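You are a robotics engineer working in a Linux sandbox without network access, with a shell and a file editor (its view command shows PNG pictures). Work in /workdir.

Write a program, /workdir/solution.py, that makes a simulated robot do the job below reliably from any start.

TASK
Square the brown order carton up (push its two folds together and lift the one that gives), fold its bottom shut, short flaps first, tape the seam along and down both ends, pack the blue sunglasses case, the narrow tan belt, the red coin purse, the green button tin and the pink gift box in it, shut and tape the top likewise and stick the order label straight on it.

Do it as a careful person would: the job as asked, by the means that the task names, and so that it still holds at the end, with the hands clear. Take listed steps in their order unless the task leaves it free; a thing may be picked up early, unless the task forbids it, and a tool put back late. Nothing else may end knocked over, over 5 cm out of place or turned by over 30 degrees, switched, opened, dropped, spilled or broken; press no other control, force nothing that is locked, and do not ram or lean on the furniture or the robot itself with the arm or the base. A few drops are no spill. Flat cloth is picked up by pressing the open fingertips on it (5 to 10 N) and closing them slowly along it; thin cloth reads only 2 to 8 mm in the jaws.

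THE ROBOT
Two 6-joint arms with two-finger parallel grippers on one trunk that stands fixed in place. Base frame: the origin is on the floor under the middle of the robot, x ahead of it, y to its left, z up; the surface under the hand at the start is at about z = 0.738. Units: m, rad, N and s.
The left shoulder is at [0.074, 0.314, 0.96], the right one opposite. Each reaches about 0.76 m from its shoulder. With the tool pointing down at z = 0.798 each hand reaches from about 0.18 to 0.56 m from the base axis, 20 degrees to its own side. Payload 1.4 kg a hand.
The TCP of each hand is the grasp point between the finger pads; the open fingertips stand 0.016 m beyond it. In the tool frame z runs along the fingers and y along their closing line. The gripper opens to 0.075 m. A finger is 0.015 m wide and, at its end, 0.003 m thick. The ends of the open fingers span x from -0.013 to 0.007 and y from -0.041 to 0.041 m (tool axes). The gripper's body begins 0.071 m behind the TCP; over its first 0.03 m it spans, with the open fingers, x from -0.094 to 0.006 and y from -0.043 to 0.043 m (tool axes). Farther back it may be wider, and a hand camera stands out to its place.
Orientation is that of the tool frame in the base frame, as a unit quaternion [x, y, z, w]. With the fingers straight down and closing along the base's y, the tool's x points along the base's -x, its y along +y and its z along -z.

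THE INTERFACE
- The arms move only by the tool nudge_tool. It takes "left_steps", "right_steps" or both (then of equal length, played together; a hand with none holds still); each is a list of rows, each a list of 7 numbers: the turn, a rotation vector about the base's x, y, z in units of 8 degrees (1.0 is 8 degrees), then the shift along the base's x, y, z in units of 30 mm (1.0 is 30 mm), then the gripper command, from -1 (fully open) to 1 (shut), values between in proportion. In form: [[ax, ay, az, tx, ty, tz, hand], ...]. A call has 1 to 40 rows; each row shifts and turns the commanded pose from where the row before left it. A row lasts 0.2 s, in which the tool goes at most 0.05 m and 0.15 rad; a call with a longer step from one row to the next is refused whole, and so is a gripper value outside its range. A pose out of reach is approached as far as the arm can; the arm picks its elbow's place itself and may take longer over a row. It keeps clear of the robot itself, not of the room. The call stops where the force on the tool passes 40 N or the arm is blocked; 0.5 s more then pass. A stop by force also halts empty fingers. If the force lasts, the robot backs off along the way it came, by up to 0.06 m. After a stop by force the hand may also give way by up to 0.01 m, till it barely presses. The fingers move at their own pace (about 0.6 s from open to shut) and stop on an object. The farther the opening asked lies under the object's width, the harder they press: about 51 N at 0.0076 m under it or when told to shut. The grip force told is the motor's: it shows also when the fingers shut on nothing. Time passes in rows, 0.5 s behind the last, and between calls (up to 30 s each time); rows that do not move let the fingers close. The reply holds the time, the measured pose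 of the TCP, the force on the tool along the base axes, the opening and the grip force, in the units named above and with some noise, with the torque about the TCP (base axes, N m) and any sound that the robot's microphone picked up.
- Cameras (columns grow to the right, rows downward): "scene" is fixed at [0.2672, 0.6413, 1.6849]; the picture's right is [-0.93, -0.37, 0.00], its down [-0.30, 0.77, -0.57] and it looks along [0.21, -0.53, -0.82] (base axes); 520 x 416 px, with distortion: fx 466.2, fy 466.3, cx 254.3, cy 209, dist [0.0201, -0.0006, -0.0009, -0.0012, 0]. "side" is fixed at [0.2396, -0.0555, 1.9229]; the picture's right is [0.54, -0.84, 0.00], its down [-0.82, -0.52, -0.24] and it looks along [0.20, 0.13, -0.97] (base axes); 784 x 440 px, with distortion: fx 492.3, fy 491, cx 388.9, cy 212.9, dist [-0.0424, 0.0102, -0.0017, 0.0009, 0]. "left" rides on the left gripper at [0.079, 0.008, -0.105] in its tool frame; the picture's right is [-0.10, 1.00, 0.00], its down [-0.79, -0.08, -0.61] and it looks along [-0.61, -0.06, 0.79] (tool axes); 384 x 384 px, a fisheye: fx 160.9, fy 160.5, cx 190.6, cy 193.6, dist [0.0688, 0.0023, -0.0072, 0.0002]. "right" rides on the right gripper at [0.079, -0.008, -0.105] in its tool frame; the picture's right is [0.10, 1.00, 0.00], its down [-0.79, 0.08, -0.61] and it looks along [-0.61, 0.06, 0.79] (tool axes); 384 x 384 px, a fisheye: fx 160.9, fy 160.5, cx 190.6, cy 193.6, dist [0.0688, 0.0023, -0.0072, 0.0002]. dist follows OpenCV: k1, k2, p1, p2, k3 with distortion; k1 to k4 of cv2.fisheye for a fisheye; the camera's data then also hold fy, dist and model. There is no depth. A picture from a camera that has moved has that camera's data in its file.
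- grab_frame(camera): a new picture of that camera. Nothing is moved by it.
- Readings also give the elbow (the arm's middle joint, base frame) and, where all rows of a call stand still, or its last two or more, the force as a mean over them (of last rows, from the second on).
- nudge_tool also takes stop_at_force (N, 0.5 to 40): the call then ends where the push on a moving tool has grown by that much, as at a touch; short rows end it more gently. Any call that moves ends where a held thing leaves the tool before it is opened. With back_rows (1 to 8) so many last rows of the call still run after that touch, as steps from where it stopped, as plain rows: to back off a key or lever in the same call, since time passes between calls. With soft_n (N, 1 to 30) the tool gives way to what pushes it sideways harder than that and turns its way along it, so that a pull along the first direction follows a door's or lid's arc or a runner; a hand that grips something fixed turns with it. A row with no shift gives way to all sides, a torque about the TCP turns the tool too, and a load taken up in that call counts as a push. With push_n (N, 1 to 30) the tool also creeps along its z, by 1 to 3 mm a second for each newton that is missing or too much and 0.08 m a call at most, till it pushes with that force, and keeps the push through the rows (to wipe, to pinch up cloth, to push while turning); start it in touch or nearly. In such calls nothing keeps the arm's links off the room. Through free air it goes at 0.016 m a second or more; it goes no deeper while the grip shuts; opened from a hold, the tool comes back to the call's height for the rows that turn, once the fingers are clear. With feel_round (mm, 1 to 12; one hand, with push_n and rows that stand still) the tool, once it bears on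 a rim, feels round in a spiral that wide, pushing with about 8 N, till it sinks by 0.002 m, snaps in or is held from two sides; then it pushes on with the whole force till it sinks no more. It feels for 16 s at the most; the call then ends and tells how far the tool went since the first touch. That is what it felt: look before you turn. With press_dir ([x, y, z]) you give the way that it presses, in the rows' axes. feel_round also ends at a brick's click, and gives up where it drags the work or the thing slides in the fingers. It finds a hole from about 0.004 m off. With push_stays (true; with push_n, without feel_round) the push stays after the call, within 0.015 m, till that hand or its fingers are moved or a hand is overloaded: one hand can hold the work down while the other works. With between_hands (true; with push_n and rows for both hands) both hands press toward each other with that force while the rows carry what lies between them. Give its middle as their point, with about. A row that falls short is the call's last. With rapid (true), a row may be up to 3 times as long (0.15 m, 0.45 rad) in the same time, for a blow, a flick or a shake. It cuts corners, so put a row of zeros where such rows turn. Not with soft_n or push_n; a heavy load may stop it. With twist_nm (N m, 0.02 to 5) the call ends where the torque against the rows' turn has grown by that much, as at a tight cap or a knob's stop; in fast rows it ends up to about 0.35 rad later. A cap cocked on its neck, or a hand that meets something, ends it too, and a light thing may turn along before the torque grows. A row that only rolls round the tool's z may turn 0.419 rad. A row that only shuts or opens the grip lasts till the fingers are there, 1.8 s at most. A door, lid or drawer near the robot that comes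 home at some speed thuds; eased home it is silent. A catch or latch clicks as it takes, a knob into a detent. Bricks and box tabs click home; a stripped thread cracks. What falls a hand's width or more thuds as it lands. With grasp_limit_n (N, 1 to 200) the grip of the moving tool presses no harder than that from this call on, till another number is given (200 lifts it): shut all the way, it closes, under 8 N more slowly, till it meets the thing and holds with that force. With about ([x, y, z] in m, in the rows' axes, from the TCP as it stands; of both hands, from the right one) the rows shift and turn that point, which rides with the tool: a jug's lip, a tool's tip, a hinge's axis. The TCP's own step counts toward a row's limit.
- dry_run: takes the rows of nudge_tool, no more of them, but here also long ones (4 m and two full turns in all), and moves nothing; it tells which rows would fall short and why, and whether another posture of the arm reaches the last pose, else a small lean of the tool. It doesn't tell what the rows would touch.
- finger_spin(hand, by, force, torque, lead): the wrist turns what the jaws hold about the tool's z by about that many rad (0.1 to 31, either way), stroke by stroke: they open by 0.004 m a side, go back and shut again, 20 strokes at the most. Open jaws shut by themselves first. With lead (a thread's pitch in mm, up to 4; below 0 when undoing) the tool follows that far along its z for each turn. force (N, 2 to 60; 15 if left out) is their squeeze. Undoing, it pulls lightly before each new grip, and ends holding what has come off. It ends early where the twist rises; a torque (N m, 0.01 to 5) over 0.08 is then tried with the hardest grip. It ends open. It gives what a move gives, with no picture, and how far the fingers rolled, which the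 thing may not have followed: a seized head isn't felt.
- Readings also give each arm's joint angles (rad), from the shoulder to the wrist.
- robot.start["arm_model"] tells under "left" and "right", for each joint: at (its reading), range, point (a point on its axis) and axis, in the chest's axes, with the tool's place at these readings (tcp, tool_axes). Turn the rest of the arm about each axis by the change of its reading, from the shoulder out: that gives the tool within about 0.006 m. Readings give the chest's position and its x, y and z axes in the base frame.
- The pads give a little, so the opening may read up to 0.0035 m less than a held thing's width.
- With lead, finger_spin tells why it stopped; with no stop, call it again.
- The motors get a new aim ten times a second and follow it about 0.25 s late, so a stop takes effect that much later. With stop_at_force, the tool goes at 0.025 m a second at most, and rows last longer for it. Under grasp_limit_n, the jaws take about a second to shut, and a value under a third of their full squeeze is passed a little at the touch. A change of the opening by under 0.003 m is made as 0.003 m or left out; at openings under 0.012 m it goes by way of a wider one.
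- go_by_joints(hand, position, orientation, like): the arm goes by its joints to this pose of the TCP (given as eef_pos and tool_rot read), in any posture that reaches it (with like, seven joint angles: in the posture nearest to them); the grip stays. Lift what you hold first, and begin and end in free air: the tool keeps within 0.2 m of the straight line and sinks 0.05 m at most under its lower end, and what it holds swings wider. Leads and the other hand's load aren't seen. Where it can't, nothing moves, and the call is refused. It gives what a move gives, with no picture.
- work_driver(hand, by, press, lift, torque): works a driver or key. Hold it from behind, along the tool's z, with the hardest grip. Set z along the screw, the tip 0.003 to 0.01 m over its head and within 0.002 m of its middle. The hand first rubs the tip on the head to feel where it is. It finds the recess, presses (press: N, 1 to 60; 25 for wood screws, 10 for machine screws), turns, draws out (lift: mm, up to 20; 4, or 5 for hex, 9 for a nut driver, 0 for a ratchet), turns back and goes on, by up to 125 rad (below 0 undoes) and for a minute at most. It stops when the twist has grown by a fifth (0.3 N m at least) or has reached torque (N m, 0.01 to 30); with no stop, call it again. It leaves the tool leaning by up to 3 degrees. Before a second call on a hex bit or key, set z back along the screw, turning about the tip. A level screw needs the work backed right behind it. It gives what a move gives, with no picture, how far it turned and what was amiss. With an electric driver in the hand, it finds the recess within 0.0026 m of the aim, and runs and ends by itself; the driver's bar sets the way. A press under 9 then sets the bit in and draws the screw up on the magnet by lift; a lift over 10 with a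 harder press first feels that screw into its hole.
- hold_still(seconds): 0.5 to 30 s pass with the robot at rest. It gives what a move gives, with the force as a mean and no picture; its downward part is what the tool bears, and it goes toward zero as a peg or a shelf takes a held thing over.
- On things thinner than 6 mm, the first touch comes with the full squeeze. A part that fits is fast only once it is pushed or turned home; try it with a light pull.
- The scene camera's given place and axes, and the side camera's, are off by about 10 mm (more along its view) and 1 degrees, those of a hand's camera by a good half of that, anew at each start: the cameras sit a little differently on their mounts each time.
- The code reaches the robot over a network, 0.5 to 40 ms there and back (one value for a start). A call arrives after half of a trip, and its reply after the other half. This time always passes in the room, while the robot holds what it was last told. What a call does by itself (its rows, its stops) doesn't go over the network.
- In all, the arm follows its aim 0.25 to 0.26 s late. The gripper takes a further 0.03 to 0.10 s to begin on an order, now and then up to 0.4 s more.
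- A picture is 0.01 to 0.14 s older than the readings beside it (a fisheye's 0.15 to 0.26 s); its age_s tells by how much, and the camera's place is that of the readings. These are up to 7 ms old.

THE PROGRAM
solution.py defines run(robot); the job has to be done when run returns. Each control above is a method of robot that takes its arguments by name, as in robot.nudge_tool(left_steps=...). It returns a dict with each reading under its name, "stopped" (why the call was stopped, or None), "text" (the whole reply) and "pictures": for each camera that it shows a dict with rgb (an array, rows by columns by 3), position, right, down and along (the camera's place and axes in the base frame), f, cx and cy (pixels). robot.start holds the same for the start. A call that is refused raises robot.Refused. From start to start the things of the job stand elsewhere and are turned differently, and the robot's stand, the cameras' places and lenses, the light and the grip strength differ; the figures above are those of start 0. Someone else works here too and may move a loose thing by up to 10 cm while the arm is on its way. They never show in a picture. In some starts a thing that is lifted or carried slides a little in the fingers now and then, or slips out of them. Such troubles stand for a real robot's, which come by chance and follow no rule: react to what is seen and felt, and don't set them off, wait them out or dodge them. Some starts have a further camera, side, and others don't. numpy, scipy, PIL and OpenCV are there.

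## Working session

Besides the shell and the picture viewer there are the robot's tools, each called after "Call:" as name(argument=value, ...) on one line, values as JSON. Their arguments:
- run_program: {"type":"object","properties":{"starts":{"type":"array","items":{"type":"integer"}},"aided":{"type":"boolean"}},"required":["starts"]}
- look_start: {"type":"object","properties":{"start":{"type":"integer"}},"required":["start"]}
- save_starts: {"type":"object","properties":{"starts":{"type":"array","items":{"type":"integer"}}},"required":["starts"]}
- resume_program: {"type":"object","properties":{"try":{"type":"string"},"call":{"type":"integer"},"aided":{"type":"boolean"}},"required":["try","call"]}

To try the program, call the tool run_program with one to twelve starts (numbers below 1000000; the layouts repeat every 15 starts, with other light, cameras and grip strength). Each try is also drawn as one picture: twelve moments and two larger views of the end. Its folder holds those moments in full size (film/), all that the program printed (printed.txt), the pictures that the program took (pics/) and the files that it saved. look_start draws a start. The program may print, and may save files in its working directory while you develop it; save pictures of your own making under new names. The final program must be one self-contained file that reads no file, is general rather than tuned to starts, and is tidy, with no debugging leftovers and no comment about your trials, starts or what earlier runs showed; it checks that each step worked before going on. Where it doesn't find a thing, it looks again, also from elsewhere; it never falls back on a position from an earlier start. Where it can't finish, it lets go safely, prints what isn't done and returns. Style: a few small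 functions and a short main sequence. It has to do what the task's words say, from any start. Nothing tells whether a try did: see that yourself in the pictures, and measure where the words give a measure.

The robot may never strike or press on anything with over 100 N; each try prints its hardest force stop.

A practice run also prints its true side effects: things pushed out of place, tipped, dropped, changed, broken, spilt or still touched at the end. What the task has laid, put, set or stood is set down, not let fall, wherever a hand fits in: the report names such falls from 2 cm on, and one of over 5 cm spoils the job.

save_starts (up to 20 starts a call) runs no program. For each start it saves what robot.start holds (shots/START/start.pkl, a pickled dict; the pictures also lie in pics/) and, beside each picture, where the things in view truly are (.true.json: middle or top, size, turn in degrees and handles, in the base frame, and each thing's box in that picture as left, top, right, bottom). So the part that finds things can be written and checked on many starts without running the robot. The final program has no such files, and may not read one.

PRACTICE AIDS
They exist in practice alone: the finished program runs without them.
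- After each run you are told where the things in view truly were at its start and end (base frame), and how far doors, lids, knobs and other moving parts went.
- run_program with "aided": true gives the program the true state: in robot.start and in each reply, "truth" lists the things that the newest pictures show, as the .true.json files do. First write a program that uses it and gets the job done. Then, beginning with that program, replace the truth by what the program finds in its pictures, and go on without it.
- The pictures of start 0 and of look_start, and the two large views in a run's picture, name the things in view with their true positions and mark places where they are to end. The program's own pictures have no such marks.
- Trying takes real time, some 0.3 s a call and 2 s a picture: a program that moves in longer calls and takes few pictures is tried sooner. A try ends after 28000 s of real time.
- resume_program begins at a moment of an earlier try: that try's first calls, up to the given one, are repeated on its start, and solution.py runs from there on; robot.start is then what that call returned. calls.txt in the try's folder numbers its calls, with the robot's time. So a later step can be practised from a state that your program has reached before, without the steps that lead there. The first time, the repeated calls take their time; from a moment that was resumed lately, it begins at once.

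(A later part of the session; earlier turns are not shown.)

```bash
cd /workdir && wc -l src/*.py && cat src/10_geometry.py src/20_camera.py src/25_things.py
```

```text
  223 src/10_geometry.py
  147 src/20_camera.py
  249 src/25_things.py
  211 src/30_rig.py
   81 src/40_find.py
   64 src/45_grasp.py
  249 src/50_carton.py
  130 src/55_fold.py
  196 src/60_tape.py
  127 src/70_pack.py
   74 src/80_label.py
   31 src/90_main.py
 1782 total
"""Sets up the order carton, packs it, tapes it and labels it, with two arms and their cameras.

Poses are 4 x 4 matrices in the base frame. Lengths are in metres; angles that are written out
are in degrees, joint angles in radians.
"""
import collections
import contextlib
import functools
import itertools

import cv2
import numpy as np
from scipy import ndimage, sparse
from scipy.spatial import ConvexHull
from scipy.spatial.transform import Rotation

LEFT, RIGHT = HANDS = ("left", "right")
SIDE, OTHER = {LEFT: 1.0, RIGHT: -1.0}, {LEFT: RIGHT, RIGHT: LEFT}
X, Y, Z = np.eye(3)
RANDOM = np.random.default_rng(0)


class Trouble(Exception):
    """A step has not worked."""


class Defeat(Exception):
    """A step has not worked in several attempts."""


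# ---------------------------------------------------------------- poses

def dot(a, b):
    return (a * b).sum(-1)


def norm(v):
    return np.linalg.norm(v, axis=-1)


def unit(v):
    v = np.asarray(v, float)
    return v / (norm(v)[..., None] + 1e-12)


def frame(origin, axes=np.eye(3)):
    pose = np.zeros(np.broadcast_shapes(np.shape(origin)[:-1], np.shape(axes)[:-2]) + (4, 4))
    pose[..., :3, :3], pose[..., :3, 3], pose[..., 3, 3] = axes, origin, 1
    return pose


def shift(x=0.0, y=0.0, z=0.0):
    return frame(np.stack(np.broadcast_arrays(x, y, z), -1))


def twist(vector):
    """The pose that is shifted by the first three numbers and turned by the last three."""
    return frame(vector[..., :3], Rotation.from_rotvec(vector[..., 3:]).as_matrix())


def turn(axis, degrees):
    cross, angle = np.cross(np.eye(3), unit(axis)), np.radians(degrees)[..., None, None]
    return frame(0 * X, np.eye(3) + np.sin(angle) * cross + (1 - np.cos(angle)) * (cross @ cross))


def pointing(origin, along, across):
    """The pose whose z runs along `along` and whose y lies nearest to `across`."""
    z = unit(along)
    x = unit(np.cross(across, z))
    return frame(origin, np.stack([x, np.cross(z, x), z], -1))


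def inverse(pose):
    return np.linalg.inv(pose)


def place(pose):
    return pose[..., :3, 3]


def heading(pose):
    return 90 - np.degrees(np.arctan2(pose[0, 0], pose[1, 0]))


def apply(pose, points):
    origin = place(pose) if pose.ndim == 2 else place(pose)[..., None, :]
    return np.asarray(points, float) @ pose[..., :3, :3].swapaxes(-1, -2) + origin


def difference(start, end):
    """The shift and the rotation vector, in base axes, that lead from one pose to another."""
    spin = Rotation.from_matrix(end[..., :3, :3] @ start[..., :3, :3].swapaxes(-1, -2))
    return np.concatenate([place(end) - place(start), spin.as_rotvec()], -1)


def effort(start, end):
    """How far apart poses are, a radian counting as 0.15 m."""
    step = difference(start, end)
    return norm(step[..., :3]) + 0.15 * norm(step[..., 3:])


def blend(start, end, count):
    """So many even steps from one pose to another."""
    steps = twist(difference(start, end) * np.arange(1, count + 1)[:, None] / count)
    return frame(place(start) + place(steps), steps[:, :3, :3] @ start[:3, :3])


def search(cost, usual, spread, rounds=500):
    """The values within a spread of the usual ones that cost least; straying costs a little."""
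    best, least = np.zeros(len(usual)), cost(*usual)
    for scale in np.geomspace(1, 0.03, rounds):
        trial = np.clip(best + scale * RANDOM.normal(size=len(best)), -1, 1)
        price = cost(*(usual + trial * spread)) + 0.002 * trial @ trial
        if price < least:
            best, least = trial, price
    return usual + best * spread


# ---------------------------------------------------------------- the arm

LOW = np.array([-2.583, -1.536, 0.035, -1.536, 0.035, -2.059])
HIGH = np.array([3.019, 2.059, 3.054, 1.536, 3.107, 2.059])
UPPER_ARM, FOREARM, ELBOW_KINK, WRIST, HAND, CRANK = 0.264, 0.2522, 0.2402, 0.0739, 0.1663, 0.044
STIFFNESS = np.array([295.0, 270.0, 270.0, 15.5, 13.0, 10.5])
WIDE = 0.075
FINGERTIP = shift(-0.003, 0, 0.016)


def arm_base(hand):
    return np.array([0.06, 0.3 * SIDE[hand], 0.96])


def arm_plane(bearing):
    outward = np.stack([np.cos(bearing), np.sin(bearing), 0 * bearing], -1)
    return outward, np.cross(Z, outward)


def mix(angle, first, second):
    return np.cos(angle)[..., None] * first + np.sin(angle)[..., None] * second


def arm_links(hand, joints):
    """The places of shoulder, elbow, both wrist joints and the wrist motor; the tool's pose."""
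    q, side = np.moveaxis(np.asarray(joints, float), -1, 0), SIDE[hand]
    outward, normal = arm_plane(-side * q[0])
    pitch = q[1] + q[2] + q[3]
    shoulder = arm_base(hand) + 0.02 * outward
    elbow = shoulder + UPPER_ARM * mix(q[1], Z, outward)
    bend = elbow + FOREARM * mix(q[1] + q[2] - ELBOW_KINK, Z, outward)
    wrist = bend + WRIST * mix(pitch, Z, outward)
    z = mix(side * (q[4] - np.pi / 2), mix(pitch, Z, outward), normal)
    unrolled = mix(pitch, outward, -Z)
    x = mix(-side * q[5], unrolled, np.cross(z, unrolled))
    tool = frame(wrist + HAND * z + CRANK * x, np.stack([x, np.cross(z, x), z], -1))
    return shoulder, elbow, bend, wrist, wrist - 0.05 * unrolled, tool


def tool_pose(hand, joints):
    return arm_links(hand, joints)[-1]


def solve_arm(hand, pose):
    """The joint angles for tool poses, and the room to the nearest limit (below 0: too far)."""
    side, x, z = SIDE[hand], pose[..., :3, 0], pose[..., :3, 2]
    wrist = place(pose) - HAND * z - CRANK * x - arm_base(hand)
    bearing = np.arctan2(wrist[..., 1], wrist[..., 0])
    outward, normal = arm_plane(bearing)
    pitch = (np.arctan2(dot(z, outward), z[..., 2]) + 0.5) % (2 * np.pi) - 0.5
    far = dot(wrist, outward) - 0.02 - WRIST * np.sin(pitch)
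    high = wrist[..., 2] - WRIST * np.cos(pitch)
    stretch = (far ** 2 + high ** 2 - UPPER_ARM ** 2 - FOREARM ** 2) / (2 * UPPER_ARM * FOREARM)
    bend = np.arccos(np.clip(stretch, -1, 1))
    lean = np.arctan2(far, high) - np.arctan2(FOREARM * np.sin(bend),
                                              UPPER_ARM + FOREARM * np.cos(bend))
    unrolled = mix(pitch, outward, -Z)
    roll = np.arctan2(dot(x, np.cross(z, unrolled)), dot(x, unrolled))
    swing = np.arcsin(np.clip(dot(z, normal), -1, 1))
    joints = np.stack([-side * bearing, lean, bend + ELBOW_KINK, pitch - lean - bend - ELBOW_KINK,
                       np.pi / 2 + side * swing, -side * roll], -1)
    room = np.minimum(joints - LOW, HIGH - joints).min(-1)
    return joints, np.minimum(room, 2 * (0.98 - stretch))


def joint_rates(hand, joints, point=FINGERTIP):
    """How a frame that rides on the tool shifts and turns with each joint."""
    return difference(tool_pose(hand, joints) @ point,
                      tool_pose(hand, joints + 1e-5 * np.eye(6)) @ point) / 1e-5


def bearing_on(hand, pose, force, point=FINGERTIP):
    """The pose to ask for, so that the soft arm stands at `pose` and pushes with `force`."""
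    joints = solve_arm(hand, pose)[0]
    give = joint_rates(hand, joints, point)[:, :3] @ force / STIFFNESS
    return tool_pose(hand, joints + give) @ inverse(tool_pose(hand, joints)) @ pose


def beads(start, end, count):
    """Balls (x, y, z, radius) in a line."""
    return np.linspace(start, end, count)


def hand_balls(gap):
    """Balls that fill a hand, in its tool frame."""
    finger = np.vstack([beads((0.004, 0.002, 0.013, 0.003), (-0.006, 0.012, -0.05, 0.013), 6),
                        beads((-0.01, 0.002, 0.013, 0.003), (-0.06, 0.012, -0.05, 0.013), 6)])
    finger[:, 1] += gap / 2
    rails = [beads((x, -0.032, -0.083, 0.013), (x, 0.032, -0.083, 0.013), 4)
             for x in (-0.082, -0.006)]
    return np.vstack([finger, finger * [1, -1, 1, 1], *rails,
                      beads((-CRANK, 0, -0.1, 0.033), (-CRANK, 0, -0.16, 0.033), 3),
                      beads((0, 0, -0.14, 0.012), (0.06, 0, -0.13, 0.012), 4),
                      [(0.086, 0, -0.118, 0.026)]])


def arm_balls(hand, joints, in_hand):
    """The middles and radii of balls that fill an arm; `in_hand` are those on its tool."""
    *links, tool = arm_links(hand, joints)
    stations = np.r_[np.linspace(0.25, 2, 10), 3, 4]
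    weights = np.array([np.interp(stations, range(5), row) for row in np.eye(5)]).T
    middles = np.concatenate([weights @ np.stack(links, -2), apply(tool, in_hand[:, :3])], -2)
    return middles, np.r_[weights @ [0.045, 0.065, 0.043, 0.036, 0.04], in_hand[:, 3]]


# ---------------------------------------------------------------- the hand cameras

TIP_CORNERS = np.array([[0.007, -0.0387, 0.014], [0.007, 0.0387, 0.014]])
JOINT_PLAY = np.radians([0.3, 0.3, 0.3, 0.35, 0.4, 0.5])


class View:
    """A picture of a hand's fisheye camera, with the best known pose of that camera."""

    def __init__(self, hand, picture, joints):
        self.hand, self.joints, self.rgb = hand, joints, picture["rgb"]
        self.focal = np.array([picture["f"], picture["fy"]])
        self.centre = np.array([picture["cx"], picture["cy"]])
        self.angles = np.linspace(0, 1.6, 400)
        self.radii = self.angles * np.polyval([*picture["dist"][::-1], 1], self.angles ** 2)
        self.pose = pointing(picture["position"], picture["along"], picture["down"])
        self.mount = inverse(tool_pose(hand, joints)) @ self.pose
        half = len(self.rgb) // 2
        self.clear = cv2.circle(np.zeros(self.rgb.shape[:2], np.uint8), (half, half), half - 7, 1, -1)

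    @property
    def tool(self):
        return self.pose @ inverse(self.mount)

    def pixels(self, points):
        local = apply(inverse(self.pose), points)
        angle = np.arctan2(norm(local[..., :2]), local[..., 2])
        radius = np.interp(angle, self.angles, self.radii)
        return unit(local[..., :2]) * radius[..., None] * self.focal + self.centre

    def bearings(self, pixels):
        """The unit rays through pixels, in the camera's axes."""
        flat = (pixels - self.centre) / self.focal
        angle = np.interp(norm(flat), self.radii, self.angles)[..., None]
        return np.concatenate([unit(flat) * np.sin(angle), np.cos(angle)], -1)

    def cover(self, middles, radii):
        """Leaves out the pixels that balls may hide."""
        offsets = middles - place(self.pose)
        sizes = self.focal[0] * np.arcsin(np.minimum(1, (radii + 0.004) / norm(offsets)))
        ahead = offsets @ self.pose[:3, 2] > 0.02
        for spot, size in zip(self.pixels(middles[ahead]), sizes[ahead]):
            cv2.circle(self.clear, spot.round().astype(int).tolist(), int(1.2 * size), 0, -1)

    def find_features(self):
        grey = cv2.cvtColor(self.rgb, cv2.COLOR_RGB2GRAY)
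        finder = cv2.SIFT_create(1200, contrastThreshold=0.015)
        spots, looks = finder.detectAndCompute(grey, self.clear)
        if len(spots) < 2:
            self.rays, self.looks = np.tile(Z, (2, 1)), np.zeros((2, 128), np.float32)
            return
        self.rays = self.bearings(np.array([spot.pt for spot in spots]) - 0.25)
        self.looks = np.sqrt(looks / looks.sum(1, keepdims=True))


def match_features(views):
    """For every feature that a pair of views shares: both view numbers and both rays."""
    found = []
    for view in views:
        view.find_features()
    for i, j in itertools.combinations(range(len(views)), 2):
        if norm(place(views[i].pose) - place(views[j].pose)) < 0.04:
            continue
        alike = views[i].looks @ views[j].looks.T
        best = alike.argmax(1)
        second, first = np.partition(alike, -2, axis=1)[:, -2:].T
        good = (1 - first < 0.6 * (1 - second)) & (alike.argmax(0)[best] == np.arange(len(best)))
        found.append((np.full(good.sum(), i), np.full(good.sum(), j),
                      views[i].rays[good], views[j].rays[best[good]]))
    return [np.concatenate(column) for column in zip(*found)]


def ray_misses(poses, matches):
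    """By what angle each matched pair of rays fails to meet, and its slopes over both poses."""
    i, j, ray_i, ray_j = matches
    a, b = dot(poses[i, :3, :3], ray_i[:, None]), dot(poses[j, :3, :3], ray_j[:, None])
    base = place(poses)[j] - place(poses)[i]
    off_a, off_b = (base - ray * dot(ray, base)[:, None] for ray in (a, b))
    scale = np.hypot(norm(off_a), norm(off_b))[:, None]
    miss = dot(base, np.cross(a, b) / scale)
    moved = np.cross(a, b) - miss[:, None] * (off_a + off_b) / scale
    slopes = np.hstack([-moved, np.cross(a, np.cross(b, base)),
                        moved, np.cross(b, np.cross(base, a))]) / scale
    columns = np.hstack([6 * k[:, None] + np.arange(6) for k in (i, j)])
    return miss, sparse.csr_matrix((slopes.ravel(), columns.ravel(), 12 * np.arange(len(i) + 1)),
                                   shape=(len(i), 6 * len(poses)))


def adjust(poses_of, spread, matches, coarsest):
    """The likeliest values (of the given spread) whose camera poses make matched rays meet."""
    values, nudges = np.zeros(len(spread)), 1e-5 * np.eye(len(spread))
    for tolerance in [*np.geomspace(coarsest, 0.002, 10), *[0.002] * 6]:
        poses = poses_of(values)
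        miss, slopes = ray_misses(poses, matches)
        weight = 1 / (1 + (miss / tolerance) ** 2) / (2 * tolerance)
        slopes = sparse.diags(weight) @ slopes
        chain = np.array([difference(poses, poses_of(values + d)).ravel() for d in nudges]) / 1e-5
        values -= np.linalg.solve(chain @ (slopes.T @ slopes) @ chain.T + np.diag(spread ** -2),
                                  chain @ (slopes.T @ (miss * weight)) + values / spread ** 2)
    return values, int((abs(miss) < 0.004).sum())


def find_mount(views):
    """Where the camera sits on the hand, from the open fingertips that all its pictures share."""
    view, zoom = views[0], 4
    grey = np.percentile([cv2.cvtColor(v.rgb, cv2.COLOR_RGB2GRAY) for v in views], 60, axis=0)
    grey = cv2.resize(grey, None, fx=zoom, fy=zoom, interpolation=cv2.INTER_CUBIC)
    tips = []
    for u, v in (view.pixels(apply(view.tool, TIP_CORNERS)) * zoom).astype(int) - 110:
        patch = grey[v:v + 260, u:u + 220]
        dark = patch < (np.percentile(patch, 2) + np.percentile(patch, 60)) / 2
        blobs, _ = ndimage.label(dark)
        rows, columns = np.nonzero(blobs == np.bincount(blobs[dark]).argmax())
        tips.append([u + columns[rows < rows.min() + 6].mean(), v + rows.min() - 0.5])
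    rays = view.bearings((np.array(tips) + 0.5) / zoom - 0.5) @ view.mount[:3, :3].T
    rays /= np.hypot(rays[:, 0], rays[:, 2])[:, None]
    seen = rays * np.ptp(TIP_CORNERS[:, 1]) / np.ptp(rays[:, 1])
    return frame((TIP_CORNERS - seen).mean(0), view.mount[:3, :3])


def calibrate(views):
    """Puts the views in their true poses; returns each arm's joint offsets and camera mount."""
    own = {hand: [v for v in views if v.hand == hand] for hand in HANDS}
    views = own[LEFT] + own[RIGHT]
    seat = {hand: find_mount(own[hand]) for hand in HANDS}
    pivot = frame(TIP_CORNERS.mean(0))

    def unpack(values):
        for hand, rows in zip(HANDS, values.reshape(2, -1, 6)):
            mount = pivot @ twist(rows[1]) @ inverse(pivot) @ seat[hand]
            joints = np.array([v.joints for v in own[hand]]) + rows[0] + rows[2:]
            yield rows[0], mount, tool_pose(hand, joints) @ mount

    spread = np.tile(np.r_[[0.03] * 6, [0.0005] * 3, [0.008] * 3,
                           np.tile(JOINT_PLAY, len(own[LEFT]))], 2)
    matches = match_features(views)
    values, support = adjust(lambda v: np.vstack([poses for _, _, poses in unpack(v)]),
                             spread, matches, 0.06)
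    if support < 500:
        raise Trouble("the cameras see too little to find their true places")
    offsets, mounts = {}, {}
    for hand, (offsets[hand], mounts[hand], poses) in zip(HANDS, unpack(values)):
        for view, view.pose in zip(own[hand], poses):
            view.mount = mounts[hand]
    return offsets, mounts


# ---------------------------------------------------------------- what things look like

# Hue (degrees), saturation and brightness, each from and to, once the table has its usual green.
COLOURS = {"table": (85, 175, 0.09, 0.35, 0.15, 1), "card": (15, 72, 0.2, 1, 0.1, 1),
           "white": (0, 360, 0, 0.12, 0.52, 1), "paper": (0, 360, 0, 0.1, 0.74, 1),
           "grey": (0, 360, 0, 0.17, 0.15, 0.72), "scarlet": (340, 378, 0.53, 1, 0.1, 1),
           "red": (340, 378, 0.3, 1, 0.12, 1), "amber": (18, 62, 0.45, 1, 0.15, 1),
           "tan": (10, 45, 0.33, 1, 0.15, 1), "green": (80, 160, 0.25, 1, 0.12, 1),
           "blue": (195, 255, 0.22, 1, 0.08, 1), "pink": (280, 374, 0.035, 0.55, 0.2, 1)}
TABLE_GREEN = (0.59, 0.71, 0.61)

LENGTH, WIDTH, WALL, FLAP, CARD, SLIT = 0.24, 0.17, 0.102, 0.085, 0.003, 0.006
TOP, END = shift(z=(WALL + CARD) / 2), LENGTH / 2 + CARD
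OPEN, AJAR, SHUT = (0, 0), (90, 54), (90, 90)
TRAY, TRAY_FLOOR, FEEDER_HEIGHT, LABEL = (0.21, 0.28), 0.004, 0.075, np.array([0.114, 0.076])
GUN_HEIGHT, HANDLE_Y = 0.029, -0.015
ROLL, ROLLER, ROLLER_RADIUS = shift(0.04, 0.011), shift(0.143, -0.047), 0.012
ON_ROLLER = pointing(0 * X, Y, -X) @ inverse(ROLLER)
# Colour, plan (two sides or a diameter), height and the radius of the edges.
GOODS = {"sunglasses case": ("blue", (0.135, 0.048), 0.034, 0.015),
         "belt": ("tan", (0.056,), 0.028, 0.003), "coin purse": ("red", (0.072, 0.046), 0.024, 0.009),
         "button tin": ("green", (0.051,), 0.023, 0.003),
         "gift box": ("pink", (0.048, 0.048), 0.026, 0.002)}

# Blocks are (pose, size). Marks are (colour, weight, points), a weight below 0 for "not this";
# marks on edges also have the normals of both faces, and count only where they are the outline.
Shape = collections.namedtuple("Shape", "blocks marks")


class Thing:
    """Something on the table, where it was last seen or put."""

    def __init__(self, shape, pose):
        self.shape, self.pose, self.home = shape, pose, None
        self.views, self.score, self.skew = [], 0.0, 0.0

    def blocks(self):
        return [(self.pose @ pose, size) for pose, size in self.shape.blocks]

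    def edges(self):
        return edge_points(self.shape.blocks, 4)


def edge_points(blocks, count):
    return np.vstack([apply(pose, outline(size[:2], -size[2] / 2, size[2] / 2, count=count))
                      for pose, size in blocks])


def distances(points, blocks):
    """How far each point lies outside the nearest of the blocks."""
    nearest = np.ones(points.shape[:-1])
    for pose, size in blocks:
        beyond = abs((points - place(pose)) @ pose[:3, :3]) - np.array(size) / 2
        nearest = np.minimum(nearest, norm(np.maximum(beyond, 0)) + np.minimum(beyond.max(-1), 0))
    return nearest


def outline(plan, *heights, grown=0.0, count=6):
    """Points round a rectangle or a circle at each of the heights."""
    side = np.column_stack([np.linspace(-1, 1, count, endpoint=False), -np.ones(count)])
    ring = np.vstack([side, -side, side[:, ::-1] * [-1, 1], side[:, ::-1] * [1, -1]])
    ring = (unit(ring) if len(plan) == 1 else ring) * (np.array(plan) / 2 + grown)
    return np.vstack([np.insert(ring, 2, z, axis=1) for z in heights])


def contour_marks(colour, blocks):
    """Marks just within and just beyond the outer edges of blocks."""
    hull = ConvexHull(edge_points(blocks, 1))
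    normals, found = hull.equations[:, :3], []
    for (face, corner), neighbour in np.ndenumerate(hull.neighbors):
        if face < neighbour and normals[face] @ normals[neighbour] < 0.95:
            a, b = hull.points[np.delete(hull.simplices[face], corner)]
            found += [(point, normals[face], normals[neighbour])
                      for point in np.linspace(a, b, 2 + int(norm(b - a) / 0.04))[1:-1]
                      if distances(point, blocks) < 0.005]
    points, *faces = np.swapaxes(found, 0, 1)
    return [(colour, weight, points + beyond * unit(sum(faces)), *faces)
            for weight, beyond in ((1, -0.005), (-1, 0.003))]


def flat_shape():
    plan = (WALL + 2 * FLAP, LENGTH + WIDTH)
    return Shape([(shift(z=CARD), (*plan, 2 * CARD))],
                 [("card", 1, outline(plan, CARD, grown=-0.003, count=10)),
                  ("card", -1, outline(plan, CARD, grown=0.012))])


def carton_shape(lower=OPEN, upper=OPEN):
    """Walls and flaps about the middle, x along the seam; each end's short and long flap angle."""
    short_sides, long_sides = plates = [], []
    for quarter in range(4):
        long = quarter % 2
        across, along = (WIDTH, LENGTH) if long else (LENGTH, WIDTH)
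        wall = turn(Z, 90 * quarter) @ shift((across + CARD) / 2) @ turn(Y, -90)
        plates[long].append((wall, (WALL, along + CARD, CARD)))
        for end, angles in ((1, upper), (-1, lower)):
            hinge = shift(end * (WALL / 2 - 0.005 * (not long))) @ turn(Y, -end * angles[long])
            plates[long].append((wall @ hinge @ shift(end * FLAP / 2), (FLAP, along - SLIT, CARD)))
    return Shape(short_sides + long_sides,
                 contour_marks("card", short_sides) + contour_marks("card", long_sides))


def good_shape(colour, plan, height, radius):
    sides = outline(plan, max(radius, 0.4 * height), height - radius, grown=-0.003)
    step = np.arange(len(sides)) % 6
    return Shape([(shift(z=height / 2), (plan[0], plan[-1], height))],
                 [(colour, 2, sides[(step != 3) & ((step > 0) | (radius < 0.005))]),
                  (colour, -1, outline(plan, 0.6 * height, grown=0.007 + height / 2 - radius))]
                 + (colour == "pink") * [("scarlet", -2, sides)])


def gun_shape():
    """The tape gun on its side, x from the handle to the head."""
    handle = shift(-0.082, HANDLE_Y)
    return Shape([(handle, (0.131, 0.022, 0.03)), (ROLL, (0.1, 0.1, 0.056)),
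                  (shift(0.122, -0.025), (0.064, 0.075, 0.056))],
                 [("red", 1, apply(handle, outline((0.131, 0.022), -0.01, 0.01, grown=-0.002))),
                  ("red", 1, apply(ROLL, outline((0.068,), 0.028))),
                  ("amber", 1, apply(ROLL, outline((0.098,), 0.026)))])


def tape_shape():
    """The standing gun's tape about the roller, as seen from ahead: up to the roll and round it."""
    path = np.vstack([apply(ROLLER, np.linspace((-0.012, -0.003, 0), (-0.05, 0.065, 0), 8)),
                      place(ROLL @ turn(Z, np.arange(-150, -29, 15)) @ shift(0.051))])
    return Shape([], [("amber", weight, apply(ON_ROLLER, np.vstack([path + z * Z, path - z * Z])))
                      for weight, z in ((1, 0.021), (-1, 0.028))])


def label_shape(pose=np.eye(4)):
    return Shape([(pose, (*LABEL, 0))],
                 [("white", weight, apply(pose, outline(LABEL, 0, grown=-0.003 * weight, count=10)))
                  for weight in (1, -1)])


def feeder_shape():
    """The feeder about its label's middle, x from the label's free end inward."""
    body, plan = shift(0.026), (0.118, 0.12)
    rim = apply(body, outline(plan, 0, grown=-0.007, count=10))
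    return Shape([(body @ shift(z=-FEEDER_HEIGHT / 2), (*plan, FEEDER_HEIGHT))],
                 [("paper", 2, outline(LABEL, 0, grown=-0.003, count=10)),
                  ("paper", -1, outline(LABEL, 0, grown=0.003, count=10)),
                  ("grey", 1, rim[rim[:, 0] > -0.025]), ("table", -1, rim)])


def tray_shape(laden=True):
    return Shape([(shift(z=0.006), (*TRAY, 0.012))] + laden * [(shift(z=0.02), (0.18, 0.25, 0.036))],
                 [("table", -1, outline(TRAY, 0.008, grown=-0.003)),
                  ("card", -1, outline(TRAY, 0.008, grown=-0.015)),
                  ("table", 1, outline(TRAY, 0.006, grown=0.012))])


def board_shape():
    """The instruction board about the middle of its foot; it leans back along x."""
    face, plan = turn(Y, -70) @ shift(0.21), (0.42, 0.42)
    foot = np.linspace((0, -0.2, 0), (0, 0.2, 0), 15)
    beside = outline(plan, 0, grown=0.012, count=14)
    return Shape([(face @ shift(z=-0.04), (0.44, 0.44, 0.08))],
                 [("white", 1, foot + [0.003, 0, 0.008]), ("table", 1, foot - 0.008 * X),
                  ("white", 1, apply(face, outline(plan, 0, grown=-0.006))),
                  ("table", -3, apply(face, outline(plan, 0, grown=-0.03))),
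                  ("table", 1, apply(face, beside[abs(beside[:, 0] + 0.14) < 0.06]))])


def table_shape():
    """The table top about the middle of its near edge."""
    edge = np.linspace((0, -0.45, 0), (0, 0.45, 0), 30)
    return Shape([(shift(0.5, 0, -0.2), (1.0, 2.0, 0.4))],
                 [("table", 1, edge + 0.008 * X), ("table", -1, edge - 0.012 * X)])


# ---------------------------------------------------------------- finding things in pictures

def table_colour(views):
    pixels = np.vstack([view.rgb[view.clear > 0][::7] for view in views]).astype(float)
    green = (pixels[:, 1] > 1.05 * pixels[:, [0, 2]].max(1)) & (pixels[:, 1] > 80)
    if green.sum() < 200:
        raise Trouble(f"the {views[0].hand} camera does not show the table")
    return np.median(pixels[green], 0)


def colour_mask(view, colour):
    balanced = [np.interp(view.rgb[..., c], [0, view.green[c], 255], [0, TABLE_GREEN[c], 1])
                for c in range(3)]
    hsv = cv2.cvtColor(np.dstack(balanced).astype(np.float32), cv2.COLOR_RGB2HSV)
    low, high = COLOURS[colour][::2], COLOURS[colour][1::2]
    hsv[..., 0] = (hsv[..., 0] - low[0]) % 360 + low[0]
    mask = ((hsv >= low) & (hsv <= high)).all(-1).astype(np.float32)
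    return cv2.morphologyEx(mask, cv2.MORPH_CLOSE, np.ones((3, 3)))


@functools.lru_cache(120)
def evidence(view, colour, wanted, blur):
    """For each pixel, how much it speaks for (up to 1) or against (down to -1) a mark on it."""
    if blur > 1:
        return cv2.GaussianBlur(evidence(view, colour, wanted, 1), None, blur)
    mask = colour_mask(view, colour)
    wrong = cv2.GaussianBlur(1 - mask if wanted else mask, None, 0.9)
    return (wanted - wrong ** 2) * view.clear


def agreement(views, shape, poses, blur=1):
    """How well the pictures bear out each of the poses: 1 at best."""
    total, seen = 0, 1e-9
    for colour, weight, points, *faces in shape.marks:
        for view in views:
            pixels = view.pixels(apply(poses, points)).astype(np.float32)
            found = cv2.remap(evidence(view, colour, weight > 0, blur), pixels, None,
                              cv2.INTER_LINEAR)
            in_view = 0.15 + 0.85 * cv2.remap(view.clear, pixels, None, cv2.INTER_NEAREST)
            if faces:
                sight = apply(inverse(poses), place(view.pose)[None]) - points
                counts = dot(sight, faces[0]) * dot(sight, faces[1]) < 0
                found, in_view = found * counts, in_view * counts
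            total += abs(weight) * found.mean(-1)
            seen += max(weight, 0) * in_view.mean(-1)
    return total / seen


def displaced(pose, changes):
    """A pose shifted and turned in level axes that share its heading, and sheared in its own."""
    level = frame(place(pose)) @ turn(Z, heading(pose))
    shear = np.eye(4) + changes[..., 6, None, None] * np.outer((1, 0, 0, 0), (0, 1, 0, 0))
    return level @ twist(changes[..., :6]) @ inverse(level) @ pose @ shear


def on_table(reach, degrees, height=0.0, shear=0.0):
    """The spread of a thing that stands on a level surface."""
    return np.array([reach, reach, height, 0, 0, np.radians(degrees), shear])


def fit(views, shape, guess, spread, count=1500):
    """The pose within the spread of a guess that suits the pictures best, and how well.

    Many rivals are refined side by side, and the poorer ones drop out one after the other.
    """
    trials = spread * RANDOM.uniform(-1, 1, (1, count, 7)) * np.linspace(0, 20, count).clip(0, 1)[:, None]
    step = np.minimum(spread, [0.03, 0.03, 0.02, 0.3, 0.3, 0.3, 0.3])
    for scale in np.geomspace(1, 0.02, 30):
        blur = 6 if scale > 0.7 else 3 if scale > 0.35 else 1
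        scores = agreement(views, shape, displaced(guess, np.vstack(trials)), blur)
        scores = scores.reshape(trials.shape[:2]) - (abs(trials) > spread)[..., :3].any(-1)
        rivals = np.argsort(-scores.max(0))[:int(1 + scale * count ** 0.5)]
        best = trials[scores.argmax(0)[rivals], rivals]
        trials = best + scale * step * RANDOM.uniform(-1, 1, (8 + 50 // len(best), *best.shape))
        trials[0] = best
    return displaced(guess, best[0]), scores.max()
```

```bash
cd /workdir && cat src/30_rig.py
```

```text
# ---------------------------------------------------------------- moving the robot

BODY = [(shift(0, 0, 0.86), (0.29, 0.86, 0.09)), (shift(-0.02, 0, 1.3), (0.1, 0.1, 1.0)),
        *[(shift(0.06, y, 0.95), (0.1, 0.1, 0.1)) for y in (-0.3, 0.3)]]
ROOMY = 0.03
WANDER = np.array([0.6, 0.6, 0.6, 1, 1, 1])
# A held thing: the tool's pose in its frame, where the tool took it, and balls that fill it.
Load = collections.namedtuple("Load", "name width grip origin balls")


class Arms:
    """Both arms, moved by true tool poses rather than by what the motors read."""

    def __init__(self, robot):
        self.robot, self.reading = robot, robot.start
        self.sent = {hand: self.motor_pose(hand) for hand in HANDS}
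        self.pose = dict(self.sent)
        self.opening = dict.fromkeys(HANDS, WIDE)
        self.offsets = dict.fromkeys(HANDS, np.zeros(6))

    def joints(self, hand):
        return np.delete(self.reading[hand + "_joint angles"], 2)

    def motor_pose(self, hand):
        return frame(self.reading[hand + "_eef_pos"], tool_pose(hand, self.joints(hand))[:3, :3])

    def felt_pose(self, hand):
        return tool_pose(hand, solve_arm(hand, self.motor_pose(hand))[0] + self.offsets[hand])

    def force(self, hand):
        return np.array(self.reading[hand + "_wrist_force"])

    def gap(self, hand):
        return self.reading[hand + "_finger_gap"]

    def rows(self, hand, poses):
        joints = solve_arm(hand, poses)[0] - self.offsets[hand]
        sent = tool_pose(hand, np.clip(joints, LOW + 0.01, HIGH - 0.01))
        steps = difference(np.vstack([[self.sent[hand]], sent[:-1]]), sent)
        grip = np.full(len(sent), 1 - 2 * self.opening[hand] / WIDE)
        rows = np.column_stack([np.degrees(steps[:, 3:]) / 8, steps[:, :3] / 0.03, grip])
        return rows.tolist(), sent[-1]

    def play(self, paths, **options):
        """Goes through one pose a row."""
        for first in range(0, max(map(len, paths.values())), 40):
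            part = {hand: np.array(path[first:first + 40]) for hand, path in paths.items()}
            rows = {hand: self.rows(hand, part[hand]) for hand in part}
            steps = {hand + "_steps": rows[hand][0] for hand in part}
            try:
                self.reading = self.robot.nudge_tool(**steps, **options)
            except self.robot.Refused as refusal:
                raise Trouble(f"a move was refused: {refusal}") from refusal
            for hand in part:
                self.sent[hand], self.pose[hand] = rows[hand][1], part[hand][-1]
                if "now the measured" in self.reading["text"]:
                    self.sent[hand], self.pose[hand] = self.motor_pose(hand), self.felt_pose(hand)
            if self.reading["stopped"]:
                raise Trouble(f"a move was stopped: {self.reading['stopped']}")

    def move(self, ways, speed=0.15, spin=0.6):
        """Moves the hands in step and in straight lines, each through its pose or poses."""
        ways = {hand: np.vstack([[self.pose[hand]], np.reshape(way, (-1, 4, 4))])
                for hand, way in ways.items()}
        legs = np.array([difference(way[:-1], way[1:]) for way in ways.values()])
        seconds = np.maximum(norm(legs[..., :3]) / speed, norm(legs[..., 3:]) / spin).max(0)
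        counts = np.maximum(1, np.ceil(seconds / 0.2 - 0.05)).astype(int)
        self.play({hand: np.vstack([blend(*leg) for leg in zip(way, way[1:], counts)])
                   for hand, way in ways.items()})

    def arcs(self, starts, goals):
        """The rows that lead from poses to others with all joints turning evenly."""
        ends = {hand: solve_arm(hand, np.array([starts[hand], goals[hand]]))[0] for hand in goals}
        for count in itertools.count(3):
            paths = {hand: tool_pose(hand, np.linspace(*ends[hand], count)) for hand in ends}
            steps = np.array([difference(path[:-1], path[1:]) for path in paths.values()])
            if norm(steps[..., :3]).max() < 0.04 and norm(steps[..., 3:]).max() < 0.13:
                return {hand: path[1:] for hand, path in paths.items()}

    def wait(self, seconds):
        self.reading = self.robot.hold_still(seconds=seconds)

    def grip(self, hand, opening, **options):
        self.opening[hand] = opening
        self.play({hand: [self.pose[hand]] * 2}, **options)


class Rig(Arms):
    """The arms with their cameras, and their ways round the things that these have shown."""

    def __init__(self, robot):
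        super().__init__(robot)
        self.things, self.held, self.mounts, self.greens = {}, {}, {}, {}

    def carry(self, hand, name, grip, balls):
        """Notes that a hand has taken a thing; the balls are given in the thing's frame."""
        balls = np.column_stack([apply(inverse(grip), balls[:, :3]), balls[:, 3]])
        self.held[hand] = Load(name, self.gap(hand), grip, self.pose[hand], balls)

    def release(self, hand, opening):
        del self.held[hand]
        self.grip(hand, opening)

    def balls(self, hand, poses):
        in_hand = hand_balls(self.opening[hand])
        if hand in self.held:
            in_hand = np.vstack([hand_balls(self.gap(hand)), self.held[hand].balls])
        return arm_balls(hand, solve_arm(hand, np.asarray(poses))[0], in_hand)

    def look(self, *hands):
        """Pictures from arms that have come to rest, without the parts that show the robot."""
        self.wait(0.5)
        views = []
        for hand in hands:
            picture = self.robot.grab_frame(camera=hand)["pictures"][hand]
            view = View(hand, picture, self.joints(hand))
            if self.mounts:
                view.mount, view.green = self.mounts[hand], self.greens[hand]
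                view.pose = self.felt_pose(hand) @ view.mount
            for arm in HANDS:
                view.cover(*arm_balls(arm, self.joints(arm) + self.offsets[arm], hand_balls(self.gap(arm))))
            views.append(view)
        return views

    def blocks(self, but=()):
        but = [*but, *(load.name for load in self.held.values())]
        return [block for name, thing in self.things.items() if name not in but
                for block in thing.blocks()]

    def clearance(self, hand, poses, but=(), other=None):
        """The room between an arm at each pose and the robot and all things but some."""
        middles, radii = self.balls(hand, poses)
        room = distances(middles, self.blocks(but))
        room[..., 7:] = np.minimum(room[..., 7:], distances(middles[..., 7:, :], BODY))
        if other is not None:
            others, sizes = self.balls(OTHER[hand], other)
            squares = (dot(middles, middles)[..., None] + dot(others, others)[..., None, :]
                       - 2 * middles @ others.swapaxes(-1, -2))
            room = np.minimum(room, (np.sqrt(abs(squares)) - sizes).min(-1) - 0.015)
        return (room - radii).min(-1)

    def ease(self, hand, poses, but=(), other=None):
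        """The clearance, or the room in the joints where that is less."""
        return np.minimum(self.clearance(hand, poses, but, other),
                          0.12 * solve_arm(hand, np.asarray(poses))[1])

    def route(self, hand, goal):
        """Poses that lead through free air to the goal, or None."""
        def room(joints):
            return self.clearance(hand, tool_pose(hand, joints), other=self.pose[OTHER[hand]])

        def free(first, last):
            path = np.linspace(first, last, 24)
            allowed = room(ends) - 0.003 + 0.04 * norm(path[..., None, :] - ends)
            return (room(path) > np.minimum(0.025, allowed.min(-1))).all(0)

        if self.ease(hand, goal, other=self.pose[OTHER[hand]]) < 0:
            return None
        start, end = ends = solve_arm(hand, np.array([self.pose[hand], goal]))[0]
        if free(start, end):
            return [goal]
        for spread in (0.25, 0.5, 0.8, 1.2):
            stops = np.linspace(start, end, 80) + spread * RANDOM.normal(size=(80, 6)) * WANDER
            stops = np.clip(stops, LOW + 0.15, HIGH - 0.15)
            stops = stops[(abs(solve_arm(hand, tool_pose(hand, stops))[0] - stops) < 1e-3).all(1)
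                          & (solve_arm(hand, tool_pose(hand, stops))[1] > 0.1)]
            ways = itertools.product([start], stops[free(start, stops)], stops[free(stops, end)], [end])
            for way in sorted(ways, key=lambda way: norm(np.diff(way, axis=0) / WANDER).sum())[:60]:
                if free(way[1], way[2]):
                    return tool_pose(hand, way[1:])
        return None

    def go(self, hand, goals):
        """Brings a hand through free air to the first of the poses that it finds a way to."""
        for goal in np.reshape(goals, (-1, 4, 4))[:4]:
            stops = self.route(hand, goal)
            if stops is not None:
                legs = [self.arcs({hand: a}, {hand: b})[hand]
                        for a, b in zip([self.pose[hand], *stops], stops)]
                self.play({hand: np.vstack(legs)})
                return
        raise Trouble(f"the {hand} hand finds no free way")

    def go_near(self, hand, poses, costs):
        """Brings a hand to the cheapest of the poses that has room round it."""
        lack = np.maximum(0, ROOMY - self.ease(hand, poses, other=self.pose[OTHER[hand]]))
        turned = norm(solve_arm(hand, poses)[0] - solve_arm(hand, self.pose[hand])[0])
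        self.go(hand, poses[np.argsort(costs + 0.02 * turned + 30 * lack)])

    def park(self, hand):
        rest = pointing((0.3, 0.45 * SIDE[hand], 1.08), (0.7, 0, -1), Y)
        poses = rest @ twist(RANDOM.uniform(-1, 1, (300, 6)) * np.repeat([0.1, 0.5], 3))
        self.go_near(hand, poses, effort(rest, poses))

    def reach(self, goals):
        """Brings hands to poses in free air, one after the other, each making way if need be."""
        for hand, goal in goals.items():
            other = OTHER[hand]
            wanted = min(ROOMY, self.clearance(hand, goal, other=goals.get(other)) - 0.002)
            if self.clearance(hand, goal, other=self.pose[other]) < wanted:
                self.park(other)
            self.go(hand, goal)

    def aim(self, hand, target, offset):
        """Brings a hand's camera to about that offset from a point, looking at it."""
        spots = target + offset + RANDOM.normal(size=(1500, 3)) * np.linspace(0, 0.15, 1500)[:, None]
        along = unit(target - spots) + RANDOM.uniform(-0.12, 0.12, spots.shape)
        poses = pointing(spots, along, RANDOM.normal(size=spots.shape)) @ turn(Y, 12)
        self.go_near(hand, poses @ frame(-place(self.mounts[hand])), norm(spots - target - offset))
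```

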